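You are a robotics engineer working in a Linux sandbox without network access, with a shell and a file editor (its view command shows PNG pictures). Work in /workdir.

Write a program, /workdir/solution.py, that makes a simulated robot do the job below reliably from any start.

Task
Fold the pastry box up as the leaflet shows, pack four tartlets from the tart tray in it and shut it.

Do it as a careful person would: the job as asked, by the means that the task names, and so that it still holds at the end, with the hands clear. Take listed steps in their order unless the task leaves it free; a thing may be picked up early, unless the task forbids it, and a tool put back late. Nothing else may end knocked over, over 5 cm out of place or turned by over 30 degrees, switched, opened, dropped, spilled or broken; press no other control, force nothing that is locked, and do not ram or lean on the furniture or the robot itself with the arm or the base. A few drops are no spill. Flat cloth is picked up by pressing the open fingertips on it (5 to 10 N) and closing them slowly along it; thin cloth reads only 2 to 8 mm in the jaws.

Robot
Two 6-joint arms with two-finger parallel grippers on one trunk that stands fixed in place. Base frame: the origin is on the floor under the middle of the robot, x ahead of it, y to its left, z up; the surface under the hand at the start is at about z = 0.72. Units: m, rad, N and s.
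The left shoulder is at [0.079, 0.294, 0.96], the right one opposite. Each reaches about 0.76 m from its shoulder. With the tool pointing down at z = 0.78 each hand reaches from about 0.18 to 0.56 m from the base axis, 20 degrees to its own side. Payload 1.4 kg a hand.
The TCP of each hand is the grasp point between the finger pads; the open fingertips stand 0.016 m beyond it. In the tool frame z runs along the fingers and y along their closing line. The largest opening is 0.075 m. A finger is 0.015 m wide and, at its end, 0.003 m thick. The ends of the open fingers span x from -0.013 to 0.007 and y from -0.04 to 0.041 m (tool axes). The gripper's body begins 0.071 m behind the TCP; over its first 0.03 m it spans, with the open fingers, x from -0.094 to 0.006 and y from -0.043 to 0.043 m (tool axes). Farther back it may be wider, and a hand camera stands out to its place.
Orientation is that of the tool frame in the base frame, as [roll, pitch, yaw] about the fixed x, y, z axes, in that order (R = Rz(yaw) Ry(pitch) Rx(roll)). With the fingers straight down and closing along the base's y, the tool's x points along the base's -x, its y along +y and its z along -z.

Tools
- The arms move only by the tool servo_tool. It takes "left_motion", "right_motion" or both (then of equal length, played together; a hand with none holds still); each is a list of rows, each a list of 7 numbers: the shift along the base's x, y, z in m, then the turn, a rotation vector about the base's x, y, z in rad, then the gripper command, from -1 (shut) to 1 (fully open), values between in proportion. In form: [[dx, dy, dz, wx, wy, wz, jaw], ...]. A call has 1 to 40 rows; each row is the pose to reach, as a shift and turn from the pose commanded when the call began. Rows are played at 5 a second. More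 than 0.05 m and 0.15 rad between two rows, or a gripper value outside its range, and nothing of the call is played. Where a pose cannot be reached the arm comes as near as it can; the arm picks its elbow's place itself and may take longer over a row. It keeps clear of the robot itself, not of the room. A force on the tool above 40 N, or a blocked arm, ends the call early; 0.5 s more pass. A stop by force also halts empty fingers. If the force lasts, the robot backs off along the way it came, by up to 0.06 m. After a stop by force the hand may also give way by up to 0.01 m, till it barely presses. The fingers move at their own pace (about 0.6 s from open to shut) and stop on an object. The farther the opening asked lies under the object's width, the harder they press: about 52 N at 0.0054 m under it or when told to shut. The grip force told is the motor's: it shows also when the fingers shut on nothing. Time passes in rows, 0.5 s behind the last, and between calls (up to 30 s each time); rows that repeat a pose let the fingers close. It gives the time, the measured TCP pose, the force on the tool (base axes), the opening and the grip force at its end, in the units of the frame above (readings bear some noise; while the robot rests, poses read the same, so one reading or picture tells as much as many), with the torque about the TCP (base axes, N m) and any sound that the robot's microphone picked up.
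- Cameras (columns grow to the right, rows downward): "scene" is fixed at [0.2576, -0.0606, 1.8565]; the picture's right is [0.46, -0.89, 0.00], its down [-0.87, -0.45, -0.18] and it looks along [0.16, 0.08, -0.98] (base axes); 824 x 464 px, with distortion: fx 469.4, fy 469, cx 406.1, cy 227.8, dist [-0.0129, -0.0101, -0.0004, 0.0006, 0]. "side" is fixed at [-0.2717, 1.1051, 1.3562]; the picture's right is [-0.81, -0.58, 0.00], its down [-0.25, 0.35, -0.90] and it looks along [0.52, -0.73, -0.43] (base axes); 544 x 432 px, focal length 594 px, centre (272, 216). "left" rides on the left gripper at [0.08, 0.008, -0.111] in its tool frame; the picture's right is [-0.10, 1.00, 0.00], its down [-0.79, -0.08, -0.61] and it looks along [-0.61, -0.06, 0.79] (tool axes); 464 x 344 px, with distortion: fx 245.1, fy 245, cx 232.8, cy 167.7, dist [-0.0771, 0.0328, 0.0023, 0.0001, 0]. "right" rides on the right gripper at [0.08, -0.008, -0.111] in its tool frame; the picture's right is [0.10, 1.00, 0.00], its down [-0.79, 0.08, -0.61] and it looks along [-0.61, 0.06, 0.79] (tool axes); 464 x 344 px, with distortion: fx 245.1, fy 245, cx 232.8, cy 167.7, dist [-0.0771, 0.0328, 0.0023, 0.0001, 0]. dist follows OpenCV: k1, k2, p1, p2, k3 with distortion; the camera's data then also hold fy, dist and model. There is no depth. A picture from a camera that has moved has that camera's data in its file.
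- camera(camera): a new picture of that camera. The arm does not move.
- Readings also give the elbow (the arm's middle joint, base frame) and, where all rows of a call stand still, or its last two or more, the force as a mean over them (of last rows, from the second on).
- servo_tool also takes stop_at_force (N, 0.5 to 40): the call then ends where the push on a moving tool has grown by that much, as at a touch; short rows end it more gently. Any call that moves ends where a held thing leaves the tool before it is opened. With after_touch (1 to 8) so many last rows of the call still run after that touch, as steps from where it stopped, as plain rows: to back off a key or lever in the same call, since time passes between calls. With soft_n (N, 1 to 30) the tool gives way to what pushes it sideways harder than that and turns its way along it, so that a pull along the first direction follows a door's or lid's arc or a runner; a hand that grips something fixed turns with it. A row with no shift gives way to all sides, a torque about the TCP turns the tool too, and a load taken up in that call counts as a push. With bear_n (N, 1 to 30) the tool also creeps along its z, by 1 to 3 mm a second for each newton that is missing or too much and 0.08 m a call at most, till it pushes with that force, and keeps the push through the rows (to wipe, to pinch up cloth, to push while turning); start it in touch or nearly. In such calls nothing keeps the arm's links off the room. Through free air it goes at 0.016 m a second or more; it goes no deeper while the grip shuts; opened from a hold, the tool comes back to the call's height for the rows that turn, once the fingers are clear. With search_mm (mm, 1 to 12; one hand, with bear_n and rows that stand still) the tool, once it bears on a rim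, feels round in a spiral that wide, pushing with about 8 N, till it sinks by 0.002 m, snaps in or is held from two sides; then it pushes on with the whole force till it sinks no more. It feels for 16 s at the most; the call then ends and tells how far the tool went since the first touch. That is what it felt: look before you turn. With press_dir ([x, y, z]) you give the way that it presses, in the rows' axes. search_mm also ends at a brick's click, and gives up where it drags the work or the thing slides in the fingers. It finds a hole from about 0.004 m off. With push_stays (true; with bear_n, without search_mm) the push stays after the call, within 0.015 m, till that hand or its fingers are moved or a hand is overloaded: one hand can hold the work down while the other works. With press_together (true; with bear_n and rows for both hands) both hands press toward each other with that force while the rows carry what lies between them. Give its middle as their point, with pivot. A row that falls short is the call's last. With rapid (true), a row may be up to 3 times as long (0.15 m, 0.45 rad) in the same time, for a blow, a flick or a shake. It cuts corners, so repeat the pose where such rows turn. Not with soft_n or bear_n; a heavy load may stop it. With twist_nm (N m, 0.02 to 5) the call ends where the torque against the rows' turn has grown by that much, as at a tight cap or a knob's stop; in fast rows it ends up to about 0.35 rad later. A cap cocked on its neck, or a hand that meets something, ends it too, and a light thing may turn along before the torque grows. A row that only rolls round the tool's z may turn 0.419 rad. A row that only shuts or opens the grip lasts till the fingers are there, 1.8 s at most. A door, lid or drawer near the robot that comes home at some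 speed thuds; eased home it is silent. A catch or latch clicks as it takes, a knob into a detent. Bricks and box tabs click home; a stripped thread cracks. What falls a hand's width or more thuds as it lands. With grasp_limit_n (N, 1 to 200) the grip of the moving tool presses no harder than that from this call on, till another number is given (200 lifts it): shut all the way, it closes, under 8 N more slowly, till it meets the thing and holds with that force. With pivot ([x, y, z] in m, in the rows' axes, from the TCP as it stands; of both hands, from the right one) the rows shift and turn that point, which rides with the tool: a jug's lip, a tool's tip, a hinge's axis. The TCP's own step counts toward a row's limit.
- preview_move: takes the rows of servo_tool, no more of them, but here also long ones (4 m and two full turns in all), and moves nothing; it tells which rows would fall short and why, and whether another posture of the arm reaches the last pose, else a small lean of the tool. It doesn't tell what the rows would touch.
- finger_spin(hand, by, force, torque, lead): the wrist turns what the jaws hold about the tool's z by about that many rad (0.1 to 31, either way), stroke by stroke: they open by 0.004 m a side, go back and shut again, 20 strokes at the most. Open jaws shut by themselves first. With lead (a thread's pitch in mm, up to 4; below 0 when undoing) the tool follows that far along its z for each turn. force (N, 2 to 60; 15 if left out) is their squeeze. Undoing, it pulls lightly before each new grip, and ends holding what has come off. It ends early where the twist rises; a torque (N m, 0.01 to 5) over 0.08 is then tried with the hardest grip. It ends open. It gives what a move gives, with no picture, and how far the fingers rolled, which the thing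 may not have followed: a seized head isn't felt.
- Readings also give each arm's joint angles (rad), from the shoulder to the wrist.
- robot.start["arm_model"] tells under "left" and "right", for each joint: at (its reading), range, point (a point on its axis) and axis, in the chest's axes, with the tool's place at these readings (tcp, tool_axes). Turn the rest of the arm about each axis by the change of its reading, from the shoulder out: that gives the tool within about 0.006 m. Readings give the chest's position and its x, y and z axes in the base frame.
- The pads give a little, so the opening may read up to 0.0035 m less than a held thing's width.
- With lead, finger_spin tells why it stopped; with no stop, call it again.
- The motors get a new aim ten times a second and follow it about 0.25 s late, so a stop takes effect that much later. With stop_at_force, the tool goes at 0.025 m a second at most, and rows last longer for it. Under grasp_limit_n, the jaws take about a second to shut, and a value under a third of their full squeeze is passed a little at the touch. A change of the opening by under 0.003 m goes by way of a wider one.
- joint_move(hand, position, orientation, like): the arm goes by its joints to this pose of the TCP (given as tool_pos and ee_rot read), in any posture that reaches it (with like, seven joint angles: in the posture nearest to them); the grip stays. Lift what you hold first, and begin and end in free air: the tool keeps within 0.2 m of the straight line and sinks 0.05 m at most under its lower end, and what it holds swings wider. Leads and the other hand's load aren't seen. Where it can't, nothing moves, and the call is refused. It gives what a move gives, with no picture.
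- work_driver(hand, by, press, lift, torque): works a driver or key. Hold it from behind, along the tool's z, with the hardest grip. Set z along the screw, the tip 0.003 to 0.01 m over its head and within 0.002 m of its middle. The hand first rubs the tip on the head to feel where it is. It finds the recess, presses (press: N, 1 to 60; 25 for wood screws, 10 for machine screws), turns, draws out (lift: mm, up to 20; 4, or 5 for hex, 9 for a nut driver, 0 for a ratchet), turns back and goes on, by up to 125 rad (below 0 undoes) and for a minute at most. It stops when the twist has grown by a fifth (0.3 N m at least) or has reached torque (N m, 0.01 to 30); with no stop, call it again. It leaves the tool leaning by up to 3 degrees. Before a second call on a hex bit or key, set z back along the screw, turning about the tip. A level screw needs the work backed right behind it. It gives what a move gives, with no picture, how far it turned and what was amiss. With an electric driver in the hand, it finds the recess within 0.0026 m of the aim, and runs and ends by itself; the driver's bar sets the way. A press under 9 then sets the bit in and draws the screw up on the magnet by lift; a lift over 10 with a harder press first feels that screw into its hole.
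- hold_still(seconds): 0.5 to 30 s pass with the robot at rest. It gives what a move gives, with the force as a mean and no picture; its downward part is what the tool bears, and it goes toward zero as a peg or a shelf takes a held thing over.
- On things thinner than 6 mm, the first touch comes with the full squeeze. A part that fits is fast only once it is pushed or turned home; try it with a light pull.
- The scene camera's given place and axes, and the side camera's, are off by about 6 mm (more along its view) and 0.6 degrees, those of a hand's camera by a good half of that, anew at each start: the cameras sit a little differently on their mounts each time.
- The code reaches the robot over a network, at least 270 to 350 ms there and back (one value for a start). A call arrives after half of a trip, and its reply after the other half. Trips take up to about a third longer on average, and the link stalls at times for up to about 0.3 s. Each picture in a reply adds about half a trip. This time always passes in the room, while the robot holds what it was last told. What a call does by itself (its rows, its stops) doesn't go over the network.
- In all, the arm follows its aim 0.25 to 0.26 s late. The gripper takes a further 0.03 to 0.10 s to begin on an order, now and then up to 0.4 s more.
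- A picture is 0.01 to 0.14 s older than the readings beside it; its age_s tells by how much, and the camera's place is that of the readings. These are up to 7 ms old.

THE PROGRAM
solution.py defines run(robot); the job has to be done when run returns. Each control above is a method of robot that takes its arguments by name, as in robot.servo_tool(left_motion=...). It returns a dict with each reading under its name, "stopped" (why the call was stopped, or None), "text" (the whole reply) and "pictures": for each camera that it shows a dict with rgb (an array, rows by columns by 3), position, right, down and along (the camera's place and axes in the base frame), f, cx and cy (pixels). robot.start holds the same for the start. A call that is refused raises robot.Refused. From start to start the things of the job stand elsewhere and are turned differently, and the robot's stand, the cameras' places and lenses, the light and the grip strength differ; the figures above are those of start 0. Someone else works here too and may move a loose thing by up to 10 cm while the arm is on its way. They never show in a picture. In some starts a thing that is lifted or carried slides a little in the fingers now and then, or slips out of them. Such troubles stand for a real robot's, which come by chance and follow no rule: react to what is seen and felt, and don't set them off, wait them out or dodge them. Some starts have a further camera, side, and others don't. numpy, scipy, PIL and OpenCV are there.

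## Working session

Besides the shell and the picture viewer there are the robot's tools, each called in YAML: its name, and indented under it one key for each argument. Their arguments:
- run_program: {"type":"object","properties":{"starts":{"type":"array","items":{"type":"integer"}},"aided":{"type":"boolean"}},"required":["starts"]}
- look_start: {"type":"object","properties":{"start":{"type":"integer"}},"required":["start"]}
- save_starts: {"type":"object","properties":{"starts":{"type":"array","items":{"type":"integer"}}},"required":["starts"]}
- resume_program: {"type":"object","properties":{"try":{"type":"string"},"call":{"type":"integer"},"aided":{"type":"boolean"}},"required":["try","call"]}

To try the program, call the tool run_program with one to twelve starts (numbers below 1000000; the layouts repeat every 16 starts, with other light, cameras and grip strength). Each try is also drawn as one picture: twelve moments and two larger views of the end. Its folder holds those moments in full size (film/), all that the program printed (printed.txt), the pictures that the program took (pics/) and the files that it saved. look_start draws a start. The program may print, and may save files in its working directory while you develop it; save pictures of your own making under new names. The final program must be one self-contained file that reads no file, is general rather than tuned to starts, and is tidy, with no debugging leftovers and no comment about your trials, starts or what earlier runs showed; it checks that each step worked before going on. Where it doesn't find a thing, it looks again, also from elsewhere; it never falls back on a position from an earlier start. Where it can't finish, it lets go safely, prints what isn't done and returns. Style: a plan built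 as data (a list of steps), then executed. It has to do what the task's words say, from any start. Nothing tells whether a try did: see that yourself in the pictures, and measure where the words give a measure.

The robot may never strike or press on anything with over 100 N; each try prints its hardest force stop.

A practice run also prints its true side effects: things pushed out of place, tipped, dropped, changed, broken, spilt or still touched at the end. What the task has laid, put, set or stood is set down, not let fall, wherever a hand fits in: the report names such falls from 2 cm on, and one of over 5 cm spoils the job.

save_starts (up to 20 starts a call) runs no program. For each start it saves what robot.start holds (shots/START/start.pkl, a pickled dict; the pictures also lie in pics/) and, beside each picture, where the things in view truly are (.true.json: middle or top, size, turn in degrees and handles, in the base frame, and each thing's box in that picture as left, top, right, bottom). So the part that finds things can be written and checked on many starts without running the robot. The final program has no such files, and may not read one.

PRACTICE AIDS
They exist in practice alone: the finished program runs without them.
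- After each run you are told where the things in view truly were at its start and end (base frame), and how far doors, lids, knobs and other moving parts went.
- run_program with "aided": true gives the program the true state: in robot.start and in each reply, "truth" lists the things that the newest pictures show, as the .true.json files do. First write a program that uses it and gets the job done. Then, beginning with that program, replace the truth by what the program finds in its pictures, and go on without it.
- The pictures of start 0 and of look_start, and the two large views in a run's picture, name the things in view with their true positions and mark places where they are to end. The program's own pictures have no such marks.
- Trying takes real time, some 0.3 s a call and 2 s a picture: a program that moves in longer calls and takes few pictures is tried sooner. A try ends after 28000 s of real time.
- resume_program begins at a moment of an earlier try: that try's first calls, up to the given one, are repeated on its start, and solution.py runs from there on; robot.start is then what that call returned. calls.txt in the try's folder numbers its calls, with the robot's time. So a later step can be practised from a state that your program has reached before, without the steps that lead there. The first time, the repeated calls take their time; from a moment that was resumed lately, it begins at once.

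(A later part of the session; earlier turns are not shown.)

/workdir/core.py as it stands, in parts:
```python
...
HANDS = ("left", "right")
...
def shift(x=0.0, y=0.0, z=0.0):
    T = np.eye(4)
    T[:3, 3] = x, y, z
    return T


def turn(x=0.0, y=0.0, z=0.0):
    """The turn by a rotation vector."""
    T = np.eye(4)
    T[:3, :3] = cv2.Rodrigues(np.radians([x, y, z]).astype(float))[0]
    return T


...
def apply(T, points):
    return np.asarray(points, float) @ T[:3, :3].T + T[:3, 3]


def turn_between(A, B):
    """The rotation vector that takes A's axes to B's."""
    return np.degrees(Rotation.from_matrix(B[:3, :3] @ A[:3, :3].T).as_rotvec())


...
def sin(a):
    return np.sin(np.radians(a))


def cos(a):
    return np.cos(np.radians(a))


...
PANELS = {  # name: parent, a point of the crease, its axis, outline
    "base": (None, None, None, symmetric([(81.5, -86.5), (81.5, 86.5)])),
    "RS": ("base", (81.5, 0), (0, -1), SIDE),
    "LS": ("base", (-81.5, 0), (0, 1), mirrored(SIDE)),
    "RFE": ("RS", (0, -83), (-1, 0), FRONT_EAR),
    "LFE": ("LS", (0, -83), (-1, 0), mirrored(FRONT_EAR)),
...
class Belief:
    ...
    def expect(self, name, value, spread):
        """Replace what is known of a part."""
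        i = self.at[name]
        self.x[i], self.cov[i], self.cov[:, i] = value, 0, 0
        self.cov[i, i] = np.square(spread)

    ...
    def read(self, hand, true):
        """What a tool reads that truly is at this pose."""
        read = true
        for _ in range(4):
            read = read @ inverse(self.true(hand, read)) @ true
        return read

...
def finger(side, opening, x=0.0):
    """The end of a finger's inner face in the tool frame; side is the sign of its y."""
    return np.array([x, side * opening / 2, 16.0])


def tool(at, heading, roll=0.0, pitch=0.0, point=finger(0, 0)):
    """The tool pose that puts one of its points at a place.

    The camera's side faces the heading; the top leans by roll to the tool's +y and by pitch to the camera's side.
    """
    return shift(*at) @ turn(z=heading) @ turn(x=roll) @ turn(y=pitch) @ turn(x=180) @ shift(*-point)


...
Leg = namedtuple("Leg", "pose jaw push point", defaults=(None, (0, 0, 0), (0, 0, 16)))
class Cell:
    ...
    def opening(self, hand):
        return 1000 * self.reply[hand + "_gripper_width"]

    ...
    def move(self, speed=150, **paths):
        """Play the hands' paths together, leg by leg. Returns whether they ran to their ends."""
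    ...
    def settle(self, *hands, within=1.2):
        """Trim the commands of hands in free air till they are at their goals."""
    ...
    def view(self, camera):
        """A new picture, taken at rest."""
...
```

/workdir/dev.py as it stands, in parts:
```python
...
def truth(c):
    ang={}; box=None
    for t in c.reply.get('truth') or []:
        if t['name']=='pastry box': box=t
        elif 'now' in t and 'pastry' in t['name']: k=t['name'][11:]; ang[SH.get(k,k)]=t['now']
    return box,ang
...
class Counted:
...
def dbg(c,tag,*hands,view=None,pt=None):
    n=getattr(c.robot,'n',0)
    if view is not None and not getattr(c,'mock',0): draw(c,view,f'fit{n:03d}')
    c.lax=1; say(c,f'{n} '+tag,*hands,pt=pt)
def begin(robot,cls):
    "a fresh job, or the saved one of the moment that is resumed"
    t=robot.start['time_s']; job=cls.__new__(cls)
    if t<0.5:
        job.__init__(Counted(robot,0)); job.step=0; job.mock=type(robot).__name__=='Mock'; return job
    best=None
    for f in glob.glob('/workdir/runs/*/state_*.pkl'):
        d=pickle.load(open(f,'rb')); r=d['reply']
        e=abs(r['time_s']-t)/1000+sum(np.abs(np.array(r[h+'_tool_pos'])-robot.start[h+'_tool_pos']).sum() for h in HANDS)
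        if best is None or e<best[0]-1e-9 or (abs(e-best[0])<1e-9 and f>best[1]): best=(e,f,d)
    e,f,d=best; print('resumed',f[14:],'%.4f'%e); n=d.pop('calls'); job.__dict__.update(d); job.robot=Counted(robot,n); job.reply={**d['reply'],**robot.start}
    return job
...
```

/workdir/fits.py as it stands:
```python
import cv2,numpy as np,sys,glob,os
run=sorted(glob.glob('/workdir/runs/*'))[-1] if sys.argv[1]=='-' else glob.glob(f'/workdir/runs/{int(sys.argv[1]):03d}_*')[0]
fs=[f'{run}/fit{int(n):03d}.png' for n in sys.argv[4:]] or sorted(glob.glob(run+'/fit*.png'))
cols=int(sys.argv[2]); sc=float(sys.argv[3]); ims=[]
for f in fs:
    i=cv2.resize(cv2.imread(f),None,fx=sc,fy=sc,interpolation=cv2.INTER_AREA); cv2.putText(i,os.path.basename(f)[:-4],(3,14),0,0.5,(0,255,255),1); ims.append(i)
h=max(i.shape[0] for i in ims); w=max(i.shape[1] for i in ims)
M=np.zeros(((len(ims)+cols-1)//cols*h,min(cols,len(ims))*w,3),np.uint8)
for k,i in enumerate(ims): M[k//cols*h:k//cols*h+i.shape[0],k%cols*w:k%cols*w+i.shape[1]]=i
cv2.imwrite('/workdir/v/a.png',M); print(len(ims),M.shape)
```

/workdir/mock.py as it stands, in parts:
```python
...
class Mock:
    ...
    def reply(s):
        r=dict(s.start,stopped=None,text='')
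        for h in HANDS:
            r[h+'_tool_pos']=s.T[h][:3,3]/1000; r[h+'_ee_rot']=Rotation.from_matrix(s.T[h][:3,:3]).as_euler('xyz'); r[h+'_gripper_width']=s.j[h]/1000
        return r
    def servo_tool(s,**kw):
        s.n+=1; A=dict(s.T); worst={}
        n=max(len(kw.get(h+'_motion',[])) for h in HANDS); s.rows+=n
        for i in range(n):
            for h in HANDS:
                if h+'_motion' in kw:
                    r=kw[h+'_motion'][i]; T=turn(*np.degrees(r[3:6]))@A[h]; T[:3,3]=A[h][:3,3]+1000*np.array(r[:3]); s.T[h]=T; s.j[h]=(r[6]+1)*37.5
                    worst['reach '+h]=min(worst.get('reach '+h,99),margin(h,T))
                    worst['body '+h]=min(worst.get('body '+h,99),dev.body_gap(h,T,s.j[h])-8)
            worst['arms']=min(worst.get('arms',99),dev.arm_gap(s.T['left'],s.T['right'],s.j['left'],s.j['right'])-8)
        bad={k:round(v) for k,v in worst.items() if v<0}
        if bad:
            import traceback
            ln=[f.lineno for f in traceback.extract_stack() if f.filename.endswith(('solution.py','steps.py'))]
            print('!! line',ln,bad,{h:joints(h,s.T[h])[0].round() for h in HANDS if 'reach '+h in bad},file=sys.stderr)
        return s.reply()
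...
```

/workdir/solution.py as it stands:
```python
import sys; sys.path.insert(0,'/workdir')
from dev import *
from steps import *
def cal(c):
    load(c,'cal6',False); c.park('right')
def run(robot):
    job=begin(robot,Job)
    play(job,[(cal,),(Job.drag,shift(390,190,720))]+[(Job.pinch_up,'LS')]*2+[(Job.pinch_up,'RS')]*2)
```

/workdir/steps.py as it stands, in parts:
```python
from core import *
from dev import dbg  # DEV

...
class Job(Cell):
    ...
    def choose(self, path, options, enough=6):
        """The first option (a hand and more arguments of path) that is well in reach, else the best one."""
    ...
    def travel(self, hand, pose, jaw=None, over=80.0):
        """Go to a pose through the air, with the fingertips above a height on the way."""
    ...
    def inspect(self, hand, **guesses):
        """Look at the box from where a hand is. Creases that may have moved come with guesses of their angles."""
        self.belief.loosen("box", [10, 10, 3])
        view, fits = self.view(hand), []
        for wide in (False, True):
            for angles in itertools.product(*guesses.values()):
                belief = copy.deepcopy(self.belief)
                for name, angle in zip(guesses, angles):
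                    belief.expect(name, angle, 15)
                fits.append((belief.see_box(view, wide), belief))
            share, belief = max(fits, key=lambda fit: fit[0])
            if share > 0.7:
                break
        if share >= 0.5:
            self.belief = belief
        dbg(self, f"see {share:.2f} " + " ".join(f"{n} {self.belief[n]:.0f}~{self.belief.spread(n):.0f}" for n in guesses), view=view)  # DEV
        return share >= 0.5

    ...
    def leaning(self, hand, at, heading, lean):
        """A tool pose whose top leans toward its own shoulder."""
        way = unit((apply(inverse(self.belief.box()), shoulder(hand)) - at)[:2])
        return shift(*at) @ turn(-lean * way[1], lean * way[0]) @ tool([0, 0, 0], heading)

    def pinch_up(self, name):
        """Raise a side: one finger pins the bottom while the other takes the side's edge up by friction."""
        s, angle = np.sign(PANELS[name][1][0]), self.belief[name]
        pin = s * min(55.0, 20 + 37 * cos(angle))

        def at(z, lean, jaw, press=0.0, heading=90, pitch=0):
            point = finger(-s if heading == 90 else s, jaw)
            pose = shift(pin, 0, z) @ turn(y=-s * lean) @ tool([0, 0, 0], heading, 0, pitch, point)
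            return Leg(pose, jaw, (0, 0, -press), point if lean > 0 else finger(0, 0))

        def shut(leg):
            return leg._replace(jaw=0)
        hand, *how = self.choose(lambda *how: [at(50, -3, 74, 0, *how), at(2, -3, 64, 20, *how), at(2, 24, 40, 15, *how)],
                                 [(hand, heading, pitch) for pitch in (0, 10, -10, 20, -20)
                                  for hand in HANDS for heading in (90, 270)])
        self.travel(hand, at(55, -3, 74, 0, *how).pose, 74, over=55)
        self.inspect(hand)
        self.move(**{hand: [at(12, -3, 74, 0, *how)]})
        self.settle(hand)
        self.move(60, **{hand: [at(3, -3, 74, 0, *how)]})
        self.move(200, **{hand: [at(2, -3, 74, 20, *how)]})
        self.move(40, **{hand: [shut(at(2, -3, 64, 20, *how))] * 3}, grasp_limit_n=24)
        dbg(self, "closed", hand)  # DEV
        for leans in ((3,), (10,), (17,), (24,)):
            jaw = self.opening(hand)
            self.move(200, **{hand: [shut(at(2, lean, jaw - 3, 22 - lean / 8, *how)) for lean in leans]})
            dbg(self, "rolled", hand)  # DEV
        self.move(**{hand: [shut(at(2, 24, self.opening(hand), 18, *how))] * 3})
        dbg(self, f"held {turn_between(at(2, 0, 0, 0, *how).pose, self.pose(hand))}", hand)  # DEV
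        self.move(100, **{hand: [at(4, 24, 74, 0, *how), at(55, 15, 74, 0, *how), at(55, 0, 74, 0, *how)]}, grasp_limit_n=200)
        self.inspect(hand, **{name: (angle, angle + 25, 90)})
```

```bash
cd /workdir && python3 - <<'E'
s=open('steps.py').read()
a=s.index("    def pinch_up(")
s=s[:a]+'''    def pinch_up(self, name):
        """Raise a side: one finger pins the bottom, the other takes the side's edge, and the hand rolls inward."""
        s, angle = np.sign(PANELS[name][1][0]), self.belief[name]
        pin = 63.0 if angle < 25 else 75.0
        wide = 92 + 37 * max(cos(angle), 0.3) - pin

        def inner(jaw, heading):
            return finger(-s if heading == 90 else s, jaw)

        def leg(x, z, lean, jaw, press, heading, pitch, y):
            pose = shift(s * x, y, z) @ turn(y=-s * lean) @ tool([0, 0, 0], heading, 0, pitch, inner(jaw, heading))
            return Leg(pose, jaw, (0, 0, -press), inner(jaw, heading) if lean > 0 else finger(0, 0))

        def press(lean):
            return max(6.0, 24 - 0.4 * (angle + lean))
        hand, top, *how = self.choose(
            lambda top, *how: [leg(pin, 55, -3, wide, 0, *how), leg(pin, 2, -3, wide, 24, *how), leg(78, 2, top, 30, 8, *how)],
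            [(hand, top, heading, pitch, y) for top in ((48, 40, 32, 26) if angle < 50 else (26,))
             for pitch in (0, 10, -10, 20, -20) for y in (0, -50, 50) for hand in HANDS for heading in (90, 270)], 4)
        self.travel(hand, leg(pin, 55, -3, wide, 0, *how).pose, wide, over=55)
        self.inspect(hand)
        self.move(**{hand: [leg(pin, 12, -3, wide, 0, *how)]})
        self.settle(hand)
        self.move(60, **{hand: [leg(pin, 3, -3, wide, 0, *how)]})
        self.move(200, **{hand: [leg(pin, 2, -3, wide, press(0), *how)]})
        self.move(40, **{hand: [leg(pin, 2, -3, wide - 10, press(0), *how)._replace(jaw=0)] * 4}, grasp_limit_n=18)
        dbg(self, "closed", hand)  # DEV
        lean = -3
        for _ in range(8):
            jaw = self.opening(hand)
            end = 25 if jaw < 10 else min(top, 100 - angle)
            if lean == end:
                break
            x = abs(apply(self.pose(hand), inner(jaw, how[0]))[0])
            leans = lean + np.clip(end - lean, -14, 14) * np.array([0.5, 1])
            self.move(200, **{hand: [leg(x, 2, a, jaw, press(a), *how)._replace(jaw=0) for a in leans]})
            lean = leans[-1]
            dbg(self, f"rolled {turn_between(leg(0, 0, 0, 0, 0, *how).pose, self.pose(hand))[1]:.0f}", hand)  # DEV
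        x, jaw = abs(apply(self.pose(hand), inner(self.opening(hand), how[0]))[0]), self.opening(hand)
        self.move(100, **{hand: [leg(x, 3, lean, jaw, 0, *how)._replace(jaw=0), leg(x - 8, 6, lean, 60, 0, *how),
                                 leg(60, 55, lean / 2, 70, 0, *how), leg(40, 70, 0, 70, 0, *how)]}, grasp_limit_n=200)
        self.inspect(hand, **{name: (angle, angle + 25, 90)})
'''
open('steps.py','w').write(s)
E
sed -i "s/'LS')\]\*2/'LS')]*3/; s/'RS')\]\*2/'RS')]*3/" solution.py; python3 mock.py 6 2>&1 | head -30
```

```text
!! line [8, 131] {'body left': -8} {}
!! line [8, 132] {'body left': -2} {}
!! line [8, 142] {'body left': -13} {}
!! line [8, 131] {'body left': -8} {}
!! line [8, 132] {'body left': -2} {}
!! line [8, 142] {'body left': -13} {}
!! line [8, 131] {'body left': -8} {}
!! line [8, 132] {'body left': -2} {}
!! line [8, 142] {'body left': -13} {}
choose ('left', 0) slack 31
choose ('left', 48, 90, 0, 0) slack 14
choose ('left', 48, 90, 0, 0) slack 14
choose ('left', 48, 90, 0, 0) slack 14
choose ('left', 48, 90, 0, 0) slack 27
choose ('left', 48, 90, 0, 0) slack 27
choose ('left', 48, 90, 0, 0) slack 27
start 6 calls 52 rows 215
```

resume_program:
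  try: "039_start6"
  call: 8
  aided: true

```text
start 6: the program ran to its end; ended at 178 s after 100 calls; force stops 0; side effects: none; picture: runs/042_start6/film.png
truly, at the start (base frame, m): pastry box middle [0.465, 0.142, 0.721], turned -3.0 degrees; tartlet middle [0.422, -0.109, 0.733], turned -98.0 degrees; pastry box inside top [0.465, 0.144, 0.723], turned -3.0 degrees; tartlet middle [0.499, -0.111, 0.733], turned -75.0 degrees; tartlet middle [0.649, -0.132, 0.733], turned -29.0 degrees; tartlet middle [0.573, -0.13, 0.733], turned -52.0 degrees; pastry box left front ear middle [0.359, 0.042, 0.721], turned to 0.0 degrees (shut 90.0, open 0.0); pastry box left side middle [0.365, 0.148, 0.721], turned to 0.0 degrees (shut 90.0, open 0.0); pastry box inner wall middle [0.456, -0.006, 0.721], turned to 0.0 degrees (shut 90.0, open 0.0); pastry box wall top middle [0.457, 0.015, 0.721], turned to 0.0 degrees (shut 90.0, open 0.0); pastry box left back ear middle [0.371, 0.252, 0.721], turned to 0.0 degrees (shut 90.0, open 0.0); tart tray middle [0.536, -0.12, 0.724], turned -98.0 degrees; pastry box front wall middle [0.459, 0.037, 0.721], turned to -0.0 degrees (shut 90.0, open 0.0); pastry box back wall middle [0.47, 0.247, 0.721], turned to -0.0 degrees (shut 90.0, open 0.0); hopper lid middle [0.46, -0.407, 0.736], turned -90.0 degrees; pastry box right front ear middle [0.558, 0.031, 0.721], turned to 0.0 degrees (shut 90.0, open 0.0)
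truly, at the end (base frame, m): pastry box middle [0.379, 0.178, 0.721], turned -11.0 degrees; tartlet middle [0.422, -0.109, 0.733], turned -98.0 degrees; pastry box inside top [0.38, 0.18, 0.723], turned -11.0 degrees; tartlet middle [0.499, -0.111, 0.733], turned -75.0 degrees; tartlet middle [0.649, -0.132, 0.733], turned -29.0 degrees; tartlet middle [0.573, -0.13, 0.733], turned -52.0 degrees; pastry box right side middle [0.478, 0.16, 0.724], turned to 7.0 degrees (shut 90.0, open 0.0); pastry box right back ear middle [0.497, 0.262, 0.724], turned to 0.2 degrees (shut 90.0, open 0.0); pastry box right front ear middle [0.457, 0.056, 0.724], turned to 0.0 degrees (shut 90.0, open 0.0); pastry box back wall middle [0.399, 0.282, 0.722], turned to 0.0 degrees (shut 90.0, open 0.0); pastry box front wall middle [0.36, 0.075, 0.722], turned to 0.3 degrees (shut 90.0, open 0.0); pastry box wall top middle [0.355, 0.054, 0.722], turned to -0.0 degrees (shut 90.0, open 0.0); pastry box inner wall middle [0.351, 0.033, 0.722], turned to -0.0 degrees (shut 90.0, open 0.0); pastry box left side middle [0.281, 0.197, 0.723], turned to 5.7 degrees (shut 90.0, open 0.0); pastry box right lid wing middle [0.508, 0.365, 0.722], turned to 0.0 degrees (shut 90.0, open 0.0); pastry box left back ear middle [0.301, 0.3, 0.723], turned to 0.3 degrees (shut 90.0, open 0.0)
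truly, parts that move: pastry box left front ear turns from 90 (shut) to 0 (open) degrees: 0 at the start, 0 to 0 on the way, 0 at the end; pastry box left side turns from 90 (shut) to 0 (open) degrees: 0 at the start, 0 to 19.9 on the way, 5.7 at the end; pastry box inner wall turns from 90 (shut) to 0 (open) degrees: 0 at the start, 0 to 0 on the way, -0 at the end; pastry box wall top turns from 90 (shut) to 0 (open) degrees: 0 at the start, 0 to 0 on the way, -0 at the end; pastry box left back ear turns from 90 (shut) to 0 (open) degrees: 0 at the start, 0 to 0.3 on the way, 0.3 at the end; pastry box front wall turns from 90 (shut) to 0 (open) degrees: -0 at the start, -0 to 0.4 on the way, 0.3 at the end; pastry box back wall turns from 90 (shut) to 0 (open) degrees: -0 at the start, -0 to 0.2 on the way, 0 at the end; pastry box right front ear turns from 90 (shut) to 0 (open) degrees: 0 at the start, 0 to 0 on the way, 0 at the end
 1 10 w24.8 | box 11 -4 1 y-3 t0 LS5 
34 rolled 37 | l -85.0 -1.3 -0.5 F -1 1 4 w0.0 | box 8 -4 1 y-3 t0 LS5 
35 rolled 25 | l -83.5 -2.9 -1.5 F 3 -1 11 w0.0 | box 8 -4 1 y-3 t0 LS5 
37 see 0.67 LS 24~14 | box 16 -3 1 y-2 t0 LS5 
== step 3 pinch_up ['LS'] call 38 t71 | box 16 -3 1 y-2 t0 LS5 
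choose ('left', 48, 90, 0, 0) slack 8
45 see 0.49  | box 16 -3 1 y-2 t0 LS5 
52 closed | l -96.2 -0.5 -0.1 F -4 -2 16 w49.2 g13 | box 16 -3 1 y-2 t0 LS6 
53 rolled 11 | l -97.4 -0.1 4.8 F 2 0 4 w35.6 | box 16 -3 1 y-2 t0 LS6 
54 rolled 24 | l -94.2 -0.8 5.4 F 0 -1 0 w16.9 | box 12 -3 1 y-3 t0 LS6 
55 rolled 37 | l -90.0 -0.9 -0.8 F -4 -0 4 w0.0 g17 | box 10 -4 1 y-3 t0 LS6 
56 rolled 25 | l -89.4 -1.5 0.3 F 2 -0 4 w0.0 g16 | box 10 -4 1 y-3 t0 LS6 
58 see 0.66 LS 22~15 | box 16 -2 1 y-2 t0 LS6 
== step 4 pinch_up ['LS'] call 59 t101 | box 16 -2 1 y-2 t0 LS6 
choose ('left', 48, 90, 0, 0) slack 32
61 see 0.94  | box 17 -8 1 y-2 t0 LS6 
67 closed | l 92.6 -2.9 -7.6 F 1 -1 23 w49.7 g16 | box 19 -8 1 y-2 t0 LS6 
68 rolled -10 | l 89.7 -4.1 -0.3 F 5 -0 12 w46.1 g10 | box 19 -8 1 y-2 t0 RS19 LS6 
69 rolled -24 | l 85.3 -4.5 3.2 F 1 0 10 w24.3 | box 19 -8 1 y-2 t0 RS4 LS6 
70 rolled -37 | l 78.9 -2.4 0.6 F 0 -2 7 w0.0 g33 | box 22 -8 1 y-1 t0 RS4 LS6 
71 rolled -24 | l 77.1 -3.2 -3.1 F 0 -0 13 w0.0 g33 | box 22 -8 1 y-1 t0 RS4 LS6 
75 see 0.96 RS 4~4 | box 17 -9 1 y-1 t0 RS4 LS6 
== step 5 pinch_up ['RS'] call 76 t128 | box 17 -9 1 y-1 t0 RS4 LS6 
choose ('left', 48, 90, 0, 0) slack 33
83 see 0.94  | box 17 -9 1 y-2 t0 RS4 LS6 
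89 closed | l 91.4 -2.9 -7.2 F 1 -1 20 w50.2 g16 | box 18 -10 1 y-2 t0 RS4 LS6 
90 rolled -11 | l 90.7 -2.4 0.2 F 0 0 15 w38.5 g9 | box 14 -9 1 y-3 t0 RS18 LS6 
91 rolled -23 | l 83.4 -2.3 1.0 F -1 1 10 w12.9 | box 15 -9 1 y-3 t0 RS6 LS6 
92 rolled -37 | l 79.9 -2.4 0.8 F -0 -0 5 w0.0 g39 | box 17 -10 1 y-2 t0 RS6 LS6 
93 rolled -24 | l 77.7 -2.4 -2.5 F 2 0 12 w0.0 g38 | box 17 -10 1 y-2 t0 RS6 LS6 
95 see 0.97 RS 9~4 | box 17 -8 1 y-2 t0 RS6 LS6 
== step 6 pinch_up ['RS'] call 96 t158 | box 17 -8 1 y-2 t0 RS6 LS6 
choose ('left', 48, 90, 0, 0) slack 32
98 see 0.95  | box 17 -9 1 y-2 t0 RS6 LS6 
103 closed | l 90.9 -2.4 -6.6 F 1 -1 19 w51.9 g16 | box 19 -9 1 y-2 t0 RS6 LS6 
104 rolled -10 | l 85.9 -4.2 -0.8 F -0 -0 14 w24.7 | box 11 -8 1 y-3 t0 RS8 LS6 
105 rolled -23 | l 77.5 -2.4 -0.6 F 1 -2 9 w0.0 g7 | box 14 -9 1 y-2 t0 RS7 LS6 
107 see 0.97 RS 7~4 | box 16 -9 1 y-2 t0 RS7 LS6 
== step 7 pinch_up ['RS'] call 108 t178 | box 16 -9 1 y-2 t0 RS7 LS6
```

```bash
cd /workdir && python3 - <<'E'
s=open('steps.py').read()
a=s.index("    def pinch_up(")
s=s[:a]+'''    def pinch_up(self, name):
        """Raise a side: one finger pins its crease, the other takes its edge, and the hand rolls inward."""
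        s = np.sign(PANELS[name][1][0])

        def leg(x, z, lean, jaw, press, heading, pitch, y):
            inner = finger(-s if heading == 90 else s, jaw)
            pose = shift(s * x, y, z) @ turn(y=-s * lean) @ tool([0, 0, 0], heading, 0, pitch, inner)
            return Leg(pose, jaw, (0, 0, -press), inner if lean > 0 else finger(0, 0))

        def squeeze(lean, jaw):
            return leg(79, -2, lean, jaw, np.interp(lean, [25, 50], [24, 14]) if jaw > 10 else 6, *how)._replace(jaw=0)
        hand, top, *how = self.choose(
            lambda top, *how: [leg(74, 55, -3, 56, 0, *how), leg(79, 0, -3, 40, 24, *how), leg(79, 0, top, 30, 14, *how)],
            [(hand, top, heading, pitch, y) for top in (48, 40, 32, 26) for pitch in (0, 10, -10, 20, -20)
             for y in (0, -50, 50) for hand in HANDS for heading in (90, 270)], 4)
        self.travel(hand, leg(74, 55, -3, 56, 0, *how).pose, 56, over=55)
        self.inspect(hand)
        self.move(**{hand: [leg(74, 12, -3, 56, 0, *how)]})
        self.settle(hand)
        self.move(60, **{hand: [leg(74, 3, -3, 56, 0, *how)]})
        self.move(200, **{hand: [leg(74, -2, -3, 56, 24, *how)]})
        self.move(40, **{hand: [squeeze(-3, 40)] * 6}, grasp_limit_n=24)
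        dbg(self, "closed", hand)  # DEV
        lean = -3
        for _ in range(8):
            jaw = self.opening(hand)
            end = np.interp(jaw, [10, 28], [25, top])
            if abs(lean - end) < 3:
                break
            leans = lean + np.clip(end - lean, -14, 14) * np.array([0.5, 1])
            self.move(200, **{hand: [squeeze(a, jaw) for a in leans]})
            lean = leans[-1]
            dbg(self, f"rolled {turn_between(leg(0, 0, 0, 0, 0, *how).pose, self.pose(hand))[1]:.0f}", hand)  # DEV
        self.move(200, **{hand: [leg(79, 3, lean, self.opening(hand), 0, *how)._replace(jaw=0)]})
        self.move(100, **{hand: [leg(72, 6, lean, 60, 0, *how), leg(72 - 50 * sin(lean), 55, lean, 70, 0, *how)]},
                  grasp_limit_n=200)
        self.travel(hand, self.leaning(hand, [s * 50, -60, 70], 180, 10), 75, over=55)
        self.inspect(hand, **{name: (10, 35, 60, 90)})
'''
open('steps.py','w').write(s)
E
python3 mock.py 6 2>&1 | head -30
```

```text
!! line [8, 127] {'body left': -12} {}
!! line [8, 128] {'body left': -9} {}
!! line [8, 127] {'body left': -12} {}
!! line [8, 128] {'body left': -9} {}
!! line [8, 127] {'body left': -12} {}
!! line [8, 128] {'body left': -9} {}
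choose ('left', 0) slack 31
choose ('left', 48, 90, 0, 0) slack 14
choose ('left', 48, 90, 0, 0) slack 14
choose ('left', 48, 90, 0, 0) slack 14
choose ('left', 48, 90, 0, 0) slack 26
choose ('left', 48, 90, 0, 0) slack 26
choose ('left', 48, 90, 0, 0) slack 26
start 6 calls 64 rows 344
```

resume_program:
  try: "039_start6"
  call: 8
  aided: true

```text
start 6: the program ran to its end; ended at 191 s after 99 calls; force stops 0; side effects: none; picture: runs/043_start6/film.png
truly, at the start (base frame, m): pastry box middle [0.465, 0.142, 0.721], turned -3.0 degrees; tartlet middle [0.422, -0.109, 0.733], turned -98.0 degrees; pastry box inside top [0.465, 0.144, 0.723], turned -3.0 degrees; tartlet middle [0.499, -0.111, 0.733], turned -75.0 degrees; tartlet middle [0.649, -0.132, 0.733], turned -29.0 degrees; tartlet middle [0.573, -0.13, 0.733], turned -52.0 degrees; pastry box left front ear middle [0.359, 0.042, 0.721], turned to 0.0 degrees (shut 90.0, open 0.0); pastry box left side middle [0.365, 0.148, 0.721], turned to 0.0 degrees (shut 90.0, open 0.0); pastry box inner wall middle [0.456, -0.006, 0.721], turned to 0.0 degrees (shut 90.0, open 0.0); pastry box wall top middle [0.457, 0.015, 0.721], turned to 0.0 degrees (shut 90.0, open 0.0); pastry box left back ear middle [0.371, 0.252, 0.721], turned to 0.0 degrees (shut 90.0, open 0.0); tart tray middle [0.536, -0.12, 0.724], turned -98.0 degrees; pastry box front wall middle [0.459, 0.037, 0.721], turned to -0.0 degrees (shut 90.0, open 0.0); pastry box back wall middle [0.47, 0.247, 0.721], turned to -0.0 degrees (shut 90.0, open 0.0); hopper lid middle [0.46, -0.407, 0.736], turned -90.0 degrees; pastry box right front ear middle [0.558, 0.031, 0.721], turned to 0.0 degrees (shut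 90.0, open 0.0)
truly, at the end (base frame, m): pastry box middle [0.326, 0.194, 0.722], turned -10.0 degrees; tartlet middle [0.422, -0.109, 0.733], turned -98.0 degrees; pastry box inside top [0.326, 0.195, 0.723], turned -10.0 degrees; tartlet middle [0.499, -0.111, 0.733], turned -75.0 degrees; tartlet middle [0.649, -0.132, 0.733], turned -29.0 degrees; tartlet middle [0.573, -0.13, 0.733], turned -52.0 degrees; pastry box right front ear middle [0.405, 0.072, 0.722], turned to 1.3 degrees (shut 90.0, open 0.0); pastry box right side middle [0.424, 0.176, 0.722], turned to -0.0 degrees (shut 90.0, open 0.0); pastry box front wall middle [0.307, 0.09, 0.722], turned to 0.1 degrees (shut 90.0, open 0.0); pastry box wall top middle [0.303, 0.068, 0.722], turned to -0.0 degrees (shut 90.0, open 0.0); pastry box inner wall middle [0.299, 0.047, 0.722], turned to -0.0 degrees (shut 90.0, open 0.0); pastry box left front ear middle [0.21, 0.107, 0.729], turned to 0.2 degrees (shut 90.0, open 0.0); pastry box left side middle [0.229, 0.211, 0.73], turned to 25.6 degrees (shut 90.0, open 0.0); pastry box right back ear middle [0.442, 0.279, 0.722], turned to 1.4 degrees (shut 90.0, open 0.0); pastry box back wall middle [0.344, 0.297, 0.721], turned to -0.0 degrees (shut 90.0, open 0.0); pastry box left back ear middle [0.248, 0.314, 0.73], turned to 0.8 degrees (shut 90.0, open 0.0)
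truly, parts that move: pastry box left front ear turns from 90 (shut) to 0 (open) degrees: 0 at the start, 0 to 0.2 on the way, 0.2 at the end; pastry box left side turns from 90 (shut) to 0 (open) degrees: 0 at the start, 0 to 55.2 on the way, 25.6 at the end; pastry box inner wall turns from 90 (shut) to 0 (open) degrees: 0 at the start, 0 to 0 on the way, -0 at the end; pastry box wall top turns from 90 (shut) to 0 (open) degrees: 0 at the start, 0 to 0 on the way, -0 at the end; pastry box left back ear turns from 90 (shut) to 0 (open) degrees: 0 at the start, 0 to 0.9 on the way, 0.8 at the end; pastry box front wall turns from 90 (shut) to 0 (open) degrees: -0 at the start, -0 to 0.5 on the way, 0.1 at the end; pastry box back wall turns from 90 (shut) to 0 (open) degrees: -0 at the start, -0.1 to 0.2 on the way, -0 at the end; pastry box right front ear turns from 90 (shut) to 0 (open) degrees: 0 at the start, 0 to 1.7 on the way, 1.3 at the end
) slack 6
26 see 0.61  | box 16 -4 2 y-1 t0  
31 closed | l -101.3 -0.7 -3.2 F -1 -1 25 w43.7 g22 | box 16 -4 1 y-1 t0  
32 rolled 11 | l -98.5 -1.1 0.3 F 0 -2 22 w24.9 | box 16 -5 2 y-1 t0 LS1 
33 rolled 24 | l -86.9 -0.2 -4.1 F -0 -0 20 w0.0 g45 | box 12 -7 2 y-2 t0 LS1 
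37 see 0.86 LS 10~10 | box 18 -5 1 y-1 t0 LS1 
== step 3 pinch_up ['LS'] call 38 t72 | box 18 -5 1 y-1 t0 LS1 
choose ('left', 48, 90, 0, 0) slack 6
40 see 0.94  | box 18 -5 1 y-2 t0 LS1 
45 closed | l -100.5 -1.2 -3.1 F -2 -1 24 w41.6 g22 | box 17 -5 1 y-2 t0 LS1 
46 rolled 11 | l -102.4 0.8 0.7 F 1 -4 23 w34.0 g18 | box 17 -5 1 y-2 t0 LS17 
47 rolled 25 | l -96.6 1.2 3.4 F -2 -0 24 w33.7 g23 | box 17 -5 1 y-2 t0 LS31 
48 rolled 39 | l -92.9 1.9 6.6 F 1 -2 15 w33.4 g21 | box 17 -5 1 y-2 t0 LS45 
49 rolled 48 | l -91.5 2.1 9.5 F 1 -0 14 w29.8 g22 | box 17 -5 1 y-2 t0 LS55 
  !! 50 stopped in row 2 (left hand): the held thing left the tool; the commanded pose is now the 
53 see 0.83 LS 59~15 | box 16 -8 1 y-2 t0 LS26 
== step 4 pinch_up ['LS'] call 54 t99 | box 16 -8 1 y-2 t0 LS26 
choose ('left', 48, 90, 0, 0) slack 24
56 see 0.87  | box 17 -8 1 y-2 t0 LS26 
63 closed | l 97.9 -3.8 -6.0 F 3 -0 19 w24.7 g4 | box 16 -7 2 y-2 t0 RFE1 RBE2 LS26 
64 rolled -12 | l 85.6 -6.2 -6.2 F 6 -1 14 w0.0 g41 | box 12 -7 2 y-2 t0 RFE1 RBE2 LS26 
65 rolled -25 | l 71.5 -4.0 1.6 F 4 -0 3 w0.0 g42 | box -6 -5 1 y-3 t0 RFE1 RBE1 LS26 
69 see 0.92 RS -1~3 | box 16 -7 1 y-2 t0 RFE1 LS26 RBE1 
== step 5 pinch_up ['RS'] call 70 t125 | box 16 -7 1 y-2 t0 RFE1 LS26 RBE1 
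choose ('left', 48, 90, 0, 0) slack 31
72 see 0.91  | box 17 -8 1 y-2 t0 RBE1 RFE1 LS26 
79 closed | l 98.5 -5.0 -5.7 F 3 -1 17 w21.3 g3 | box 14 -7 1 y-2 t0 RBE1 RFE2 LS26 
80 rolled -12 | l 85.6 -5.9 -5.4 F 7 -1 14 w0.0 | box 8 -7 2 y-2 t0 RBE2 RFE1 LS26 
81 rolled -25 | l 71.2 -3.0 2.2 F 4 -2 4 w0.0 | box -9 -5 1 y-3 t0 RBE1 RFE1 LS26 
85 see 0.92 RS 0~3 | box 15 -5 1 y-2 t0 RFE1 LS26 RBE1 
== step 6 pinch_up ['RS'] call 86 t155 | box 15 -5 1 y-2 t0 RFE1 LS26 RBE1 
choose ('left', 48, 90, 0, 0) slack 25
93 see 0.86  | box 17 -6 1 y-2 t0 RBE1 RFE1 LS26 
100 closed | l 97.1 -5.3 -5.6 F 4 -0 18 w11.7 g4 | box 13 -6 2 y-2 t0 RBE1 RFE1 LS26 
101 rolled -12 | l 81.7 -8.7 -4.5 F 7 -0 14 w0.0 g45 | box 1 -5 1 y-3 t0 RFE1 RBE1 LS26 
102 rolled -24 | l 69.8 -3.2 1.8 F 3 -1 5 w0.0 g45 | box -16 -1 1 y-3 t0 RFE1 RBE1 LS26 
106 see 0.91 RS -1~3 | box 14 -2 2 y-2 t0 RFE1 LS26 RBE1 
== step 7 pinch_up ['RS'] call 107 t191 | box 14 -2 2 y-2 t0 RFE1 LS26 RBE1
```

```bash
cd /workdir && python3 fits.py 43 2 0.7 37 53 69 26
```

```text
4 (964, 1300, 3)
```

View /workdir/v/a.png

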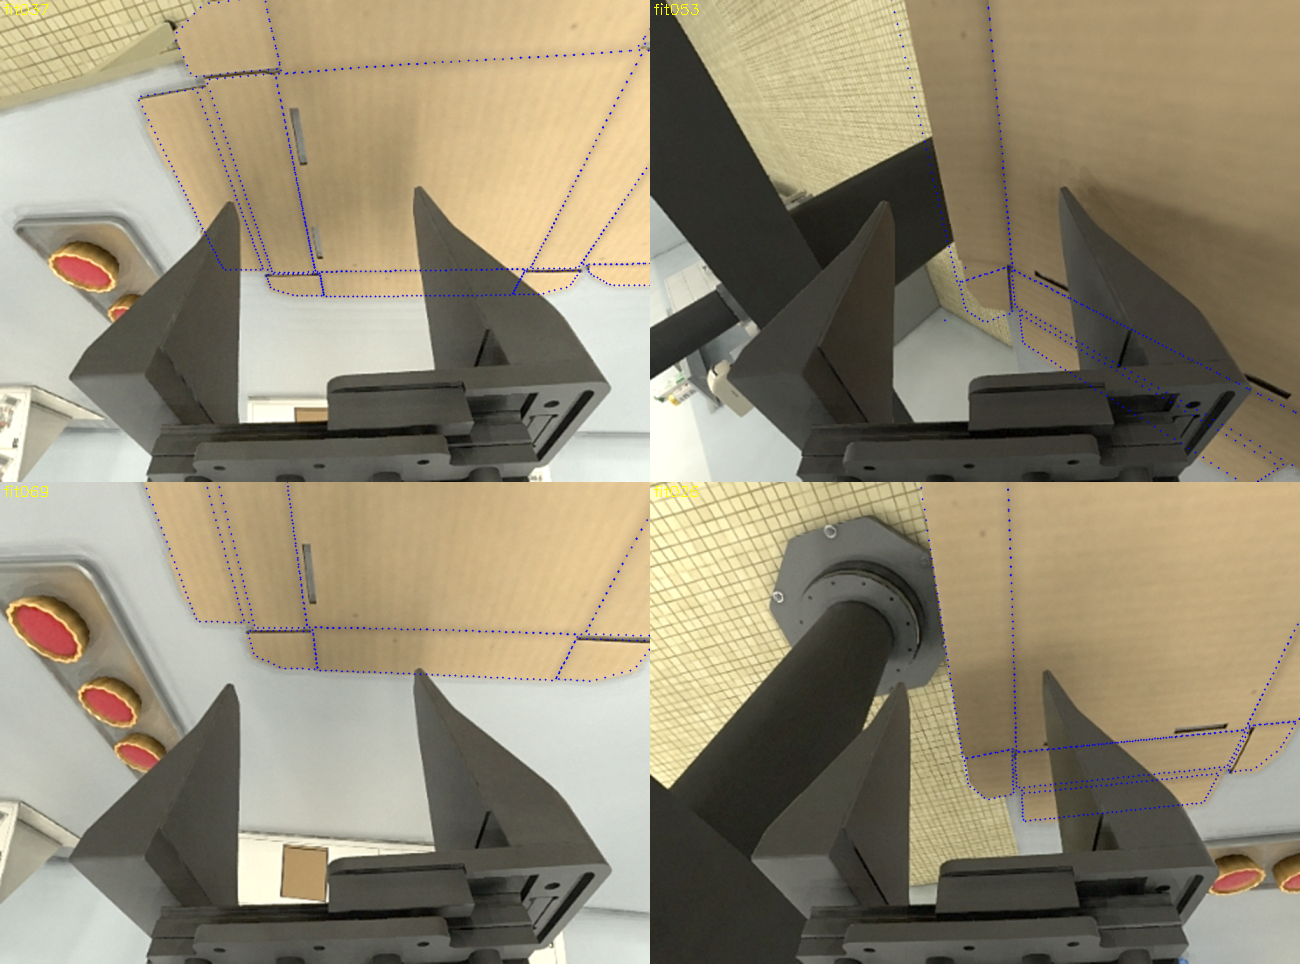

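```bash
cd /workdir && python3 - <<'E'
s=open('steps.py').read()
a=s.index("    def pinch_up(")
s=s[:a]+'''    def pinch_up(self, name):
        """Raise a side: one finger pins its crease, the other takes its edge, and the hand rolls inward."""
        s = np.sign(PANELS[name][1][0])

        def tips(jaw, heading):
            return [finger(side * (-s if heading == 90 else s), jaw) for side in (1, -1)]

        def leg(x, z, lean, jaw, press, heading, pitch, y):
            inner, outer = tips(jaw, heading)
            pose = shift(s * x, y, z) @ turn(y=-s * lean) @ tool([0, 0, 0], heading, 0, pitch, inner)
            return Leg(pose, jaw, (0, 0, -press), inner if lean > 0 else outer if lean < -7 else finger(0, 0))

        def squeeze(lean, jaw, x=79):
            return leg(x, -1, lean, jaw, np.interp(lean, [25, 50], [23, 14]) if jaw > 10 else 6, *how)._replace(jaw=0)
        hand, top, *how = self.choose(
            lambda top, *how: [leg(70, 55, -3, 58, 0, *how), leg(70, 0, -8, 58, 23, *how), leg(79, 0, top, 30, 14, *how)],
            [(hand, top, heading, pitch, y) for top in (48, 40, 32, 26) for pitch in (0, 10, -10, 20, -20)
             for y in (0, -50, 50) for hand in HANDS for heading in (90, 270)], 4)
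        self.travel(hand, leg(70, 55, -3, 58, 0, *how).pose, 58, over=55)
        self.inspect(hand)
        self.move(**{hand: [leg(70, 12, 1, 58, 0, *how)]})
        self.settle(hand)
        self.move(60, **{hand: [leg(70, 3, 1, 58, 0, *how)]})
        heights = []
        for tip, (z, lean) in zip(tips(58, how[0]), ((-1, 1), (4, -8))):
            self.move(200, **{hand: [leg(70, z, lean, 58, 20, *how)]})
            heights.append(apply(self.pose(hand), tip)[2])
            dbg(self, f"felt {heights[-1]:.1f} {turn_between(leg(0, 0, 0, 0, 0, *how).pose, self.pose(hand))[1]:.1f}", hand)  # DEV
        lean = np.clip(np.degrees((heights[1] - heights[0]) / 58) - 0.5, -6.5, -1)
        self.move(200, **{hand: [leg(70, -1, lean, 58, 23, *how)]})
        dbg(self, f"level {lean:.1f} {turn_between(leg(0, 0, 0, 0, 0, *how).pose, self.pose(hand))[1]:.1f}", hand)  # DEV
        self.move(40, **{hand: [squeeze(lean, 48, 70)] * 3}, grasp_limit_n=16)
        dbg(self, "closed", hand)  # DEV
        for i in range(8):
            jaw = self.opening(hand)
            end = np.interp(jaw, [10, 28], [25, top])
            if abs(lean - end) < 3:
                break
            leans = lean + np.clip(end - lean, -14, 14) * np.array([0.5, 1])
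            self.move(200, **{hand: [squeeze(a, jaw, np.clip(119 - jaw, 70, 79)) for a in leans]}, grasp_limit_n=24 if i else 16)
            lean = leans[-1]
            dbg(self, f"rolled {turn_between(leg(0, 0, 0, 0, 0, *how).pose, self.pose(hand))[1]:.0f}", hand)  # DEV
        self.move(200, **{hand: [leg(79, 3, lean, self.opening(hand) + 5, 0, *how), leg(72, 6, lean, 60, 0, *how)]}, grasp_limit_n=200)
        self.move(100, **{hand: [leg(72 - 50 * sin(lean), 55, lean, 70, 0, *how)]})
        self.travel(hand, leg(30, 60, 0, 75, 0, *how).pose, 75, over=55)
        self.inspect(hand, **{name: (10, 35, 60, 90)})
'''
s=s.replace('''        view, fits = self.view(hand), []
''','''        view, fits = self.view(hand), []
        guesses = aid(self, view, guesses)  # DEV
''').replace("from dev import dbg","from dev import dbg, aid")
open('steps.py','w').write(s)
s=open('dev.py').read()
s+='''
AID=True
def aid(c,view,guesses):
    box,ang=truth(c)
    if not c.mock: pickle.dump(dict(camera=view.camera,pic=c.reply['pictures'][view.camera],tool=view.tool,belief=c.belief,guesses=guesses,ang=ang,box=box,jaw=dict(c.jaw)),open(f'view{c.robot.n:03d}.pkl','wb'))
    if c.mock:
        for k,v in guesses.items(): c.belief.expect(k,v[-1],1)
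        return {}
    if not AID: return guesses
    for k,v in ang.items(): c.belief.expect(k,v,0.3 if abs(v)<1 else 1)
    for k in guesses:
        if k not in ang: print('   no truth for',k)
    return {k:v for k,v in guesses.items() if k not in ang}
'''
s=s.replace("job.robot=Counted(robot,n);","job.robot=Counted(robot,n); job.mock=False;")
open('dev.py','w').write(s)
E
python3 mock.py 6 2>&1 | head -30
```

```text
!! line [8, 133] {'body left': -5} {}
!! line [8, 133] {'body left': -8} {}
!! line [8, 137] {'body left': -6} {}
!! line [8, 133] {'body left': -5} {}
!! line [8, 133] {'body left': -8} {}
!! line [8, 137] {'body left': -6} {}
!! line [8, 133] {'body left': -5} {}
!! line [8, 133] {'body left': -8} {}
!! line [8, 137] {'body left': -6} {}
choose ('left', 0) slack 31
choose ('left', 48, 90, 0, 0) slack 14
choose ('left', 48, 90, 0, 0) slack 14
choose ('left', 48, 90, 0, 0) slack 14
choose ('left', 48, 90, 0, 0) slack 26
choose ('left', 48, 90, 0, 0) slack 26
choose ('left', 48, 90, 0, 0) slack 26
start 6 calls 79 rows 245
```

resume_program:
  try: "039_start6"
  call: 8
  aided: true

```text
start 6: the program crashed; ended at 75 s after 41 calls; force stops 0; side effects: none; picture: runs/044_start6/film.png
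truly, at the start (base frame, m): pastry box middle [0.465, 0.142, 0.721], turned -3.0 degrees; tartlet middle [0.422, -0.109, 0.733], turned -98.0 degrees; pastry box inside top [0.465, 0.144, 0.723], turned -3.0 degrees; tartlet middle [0.499, -0.111, 0.733], turned -75.0 degrees; tartlet middle [0.649, -0.132, 0.733], turned -29.0 degrees; tartlet middle [0.573, -0.13, 0.733], turned -52.0 degrees; pastry box left front ear middle [0.359, 0.042, 0.721], turned to 0.0 degrees (shut 90.0, open 0.0); pastry box left side middle [0.365, 0.148, 0.721], turned to 0.0 degrees (shut 90.0, open 0.0); pastry box inner wall middle [0.456, -0.006, 0.721], turned to 0.0 degrees (shut 90.0, open 0.0); pastry box wall top middle [0.457, 0.015, 0.721], turned to 0.0 degrees (shut 90.0, open 0.0); pastry box left back ear middle [0.371, 0.252, 0.721], turned to 0.0 degrees (shut 90.0, open 0.0); tart tray middle [0.536, -0.12, 0.724], turned -98.0 degrees; pastry box front wall middle [0.459, 0.037, 0.721], turned to -0.0 degrees (shut 90.0, open 0.0); pastry box back wall middle [0.47, 0.247, 0.721], turned to -0.0 degrees (shut 90.0, open 0.0); hopper lid middle [0.46, -0.407, 0.736], turned -90.0 degrees; pastry box right front ear middle [0.558, 0.031, 0.721], turned to 0.0 degrees (shut 90.0, open 0.0)
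truly, at the end (base frame, m): pastry box middle [0.413, 0.174, 0.721], turned -7.0 degrees; tartlet middle [0.422, -0.109, 0.733], turned -98.0 degrees; pastry box inside top [0.414, 0.176, 0.723], turned -7.0 degrees; tartlet middle [0.499, -0.111, 0.733], turned -75.0 degrees; tartlet middle [0.649, -0.132, 0.733], turned -29.0 degrees; tartlet middle [0.573, -0.13, 0.733], turned -52.0 degrees; pastry box left side middle [0.316, 0.186, 0.73], turned to 26.2 degrees (shut 90.0, open 0.0); pastry box left front ear middle [0.303, 0.081, 0.73], turned to 0.0 degrees (shut 90.0, open 0.0); pastry box front wall middle [0.401, 0.07, 0.722], turned to 0.7 degrees (shut 90.0, open 0.0); pastry box left back ear middle [0.329, 0.29, 0.73], turned to 0.3 degrees (shut 90.0, open 0.0); pastry box back wall middle [0.426, 0.279, 0.722], turned to 0.1 degrees (shut 90.0, open 0.0); pastry box wall top middle [0.398, 0.048, 0.722], turned to -0.0 degrees (shut 90.0, open 0.0); pastry box right side middle [0.513, 0.162, 0.722], turned to 0.2 degrees (shut 90.0, open 0.0); pastry box inner wall middle [0.395, 0.027, 0.722], turned to -0.0 degrees (shut 90.0, open 0.0); pastry box right front ear middle [0.5, 0.057, 0.722], turned to 0.1 degrees (shut 90.0, open 0.0); pastry box right back ear middle [0.525, 0.266, 0.722], turned to 0.2 degrees (shut 90.0, open 0.0)
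truly, parts that move: pastry box left front ear turns from 90 (shut) to 0 (open) degrees: 0 at the start, 0 to 0 on the way, 0 at the end; pastry box left side turns from 90 (shut) to 0 (open) degrees: 0 at the start, 0 to 56.1 on the way, 26.2 at the end; pastry box inner wall turns from 90 (shut) to 0 (open) degrees: 0 at the start, 0 to 0 on the way, -0 at the end; pastry box wall top turns from 90 (shut) to 0 (open) degrees: 0 at the start, 0 to 0 on the way, -0 at the end; pastry box left back ear turns from 90 (shut) to 0 (open) degrees: 0 at the start, 0 to 0.3 on the way, 0.3 at the end; pastry box front wall turns from 90 (shut) to 0 (open) degrees: -0 at the start, -0 to 0.7 on the way, 0.7 at the end; pastry box back wall turns from 90 (shut) to 0 (open) degrees: -0 at the start, -0 to 0.2 on the way, 0.1 at the end; pastry box right front ear turns from 90 (shut) to 0 (open) degrees: 0 at the start, 0 to 0.1 on the way, 0.1 at the end

16 closed | l -103.5 1.5 -4.4 F -0 0 23 w46.0 g14 | box 14 -8 1 y-2 t0  
17 rolled 8 | l -98.6 1.6 1.6 F -1 0 21 w45.7 g10 | box 14 -8 1 y-2 t0 LS17 
18 rolled 22 | l -96.5 3.6 3.9 F 1 1 20 w32.8 | box 18 -6 2 y-2 t0 LS16 
19 rolled 34 | l -87.5 5.2 -4.0 F -2 0 14 w0.0 g45 | box 11 -5 2 y-2 t0 LS6 
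20 rolled 27 | l -87.9 3.7 -0.2 F 3 1 5 w0.0 g45 | box 11 -5 1 y-2 t0 LS6 
24 see 0.79  | box 13 -9 1 y-2 t0 LS7 
== step 2 pinch_up ['LS'] call 25 t42 | box 13 -9 1 y-2 t0 LS7 
choose ('left', 48, 270, 0, 0) slack 7
27 see 0.82  | box 15 -8 1 y-2 t0 LS7 
30 felt -0.9 2.3 | l -104.9 1.3 0.2 F -1 0 20 w58.2 | box 15 -8 1 y-2 t0 LS7 
31 felt -6.9 -7.3 | l -104.6 0.7 -3.2 F -2 0 16 w58.3 | box 15 -8 1 y-2 t0 LS7 
32 level -6.4 -5.0 | l -109.2 1.2 -5.4 F -1 0 22 w58.3 | box 15 -8 1 y-2 t0 LS7 
33 closed | l -101.1 1.7 -4.0 F -3 -0 23 w46.0 g12 | box 15 -8 1 y-2 t0 LS7 
34 rolled 8 | l -98.5 2.4 1.1 F -0 -0 20 w44.7 g14 | box 15 -8 1 y-2 t0 LS24 
35 rolled 21 | l -96.4 3.1 3.8 F 2 0 20 w33.5 g22 | box 19 -7 1 y-2 t0 LS29 
36 rolled 35 | l -92.8 3.7 5.9 F -3 2 16 w33.3 g20 | box 19 -7 1 y-2 t0 LS43 
37 rolled 47 | l -90.0 4.1 8.1 F -2 -0 14 w32.3 g20 | box 19 -7 1 y-2 t0 LS56 
41 see 0.90  | box 14 -5 1 y-2 t0 LS26 
== step 3 pinch_up ['LS'] call 42 t67 | box 14 -5 1 y-2 t0 LS26 
choose ('left', 48, 270, 0, 0) slack 6
Traceback (most recent call last):
  File "solution.py", line 8, in run
    play(job,[(cal,),(Job.drag,shift(390,190,720))]+[(Job.pinch_up,'LS')]*3+[(Job.pinch_up,'RS')]*3)
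    ~~~~^^^^^^^^^^^^^^^^^^^^^^^^^^^^^^^^^^^^^^^^^^^^^^^^^^^^^^^^^^^^^^^^^^^^^^^^^^^^^^^^^^^^^^^^^^^^
  File "/workdir/dev.py", line 127, in play
    f,*a=plan[job.step]; f(job,*a); job.step+=1
                         ~^^^^^^^^
  File "/workdir/steps.py", line 127, in pinch_up
    self.inspect(hand)
    ~~~~~~~~~~~~^^^^^^
  File "/workdir/steps.py", line 63, in inspect
    guesses = aid(self, view, guesses)  # DEV
  File "/workdir/dev.py", line 134, in aid
    if not c.mock: pickle.dump(dict(camera=view.camera,pic=c.reply['pictures'][view.camera],tool=view.tool,belief=c.belief,guesses=guesses,ang=ang,box=box,jaw=dict(c.jaw)),open(f'view{c.robot.n:03d}.pkl','wb'))
                                                           ~~~~~~~~~~~~~~~~~~~^^^^^^^^^^^^^
KeyError: 'left'
```

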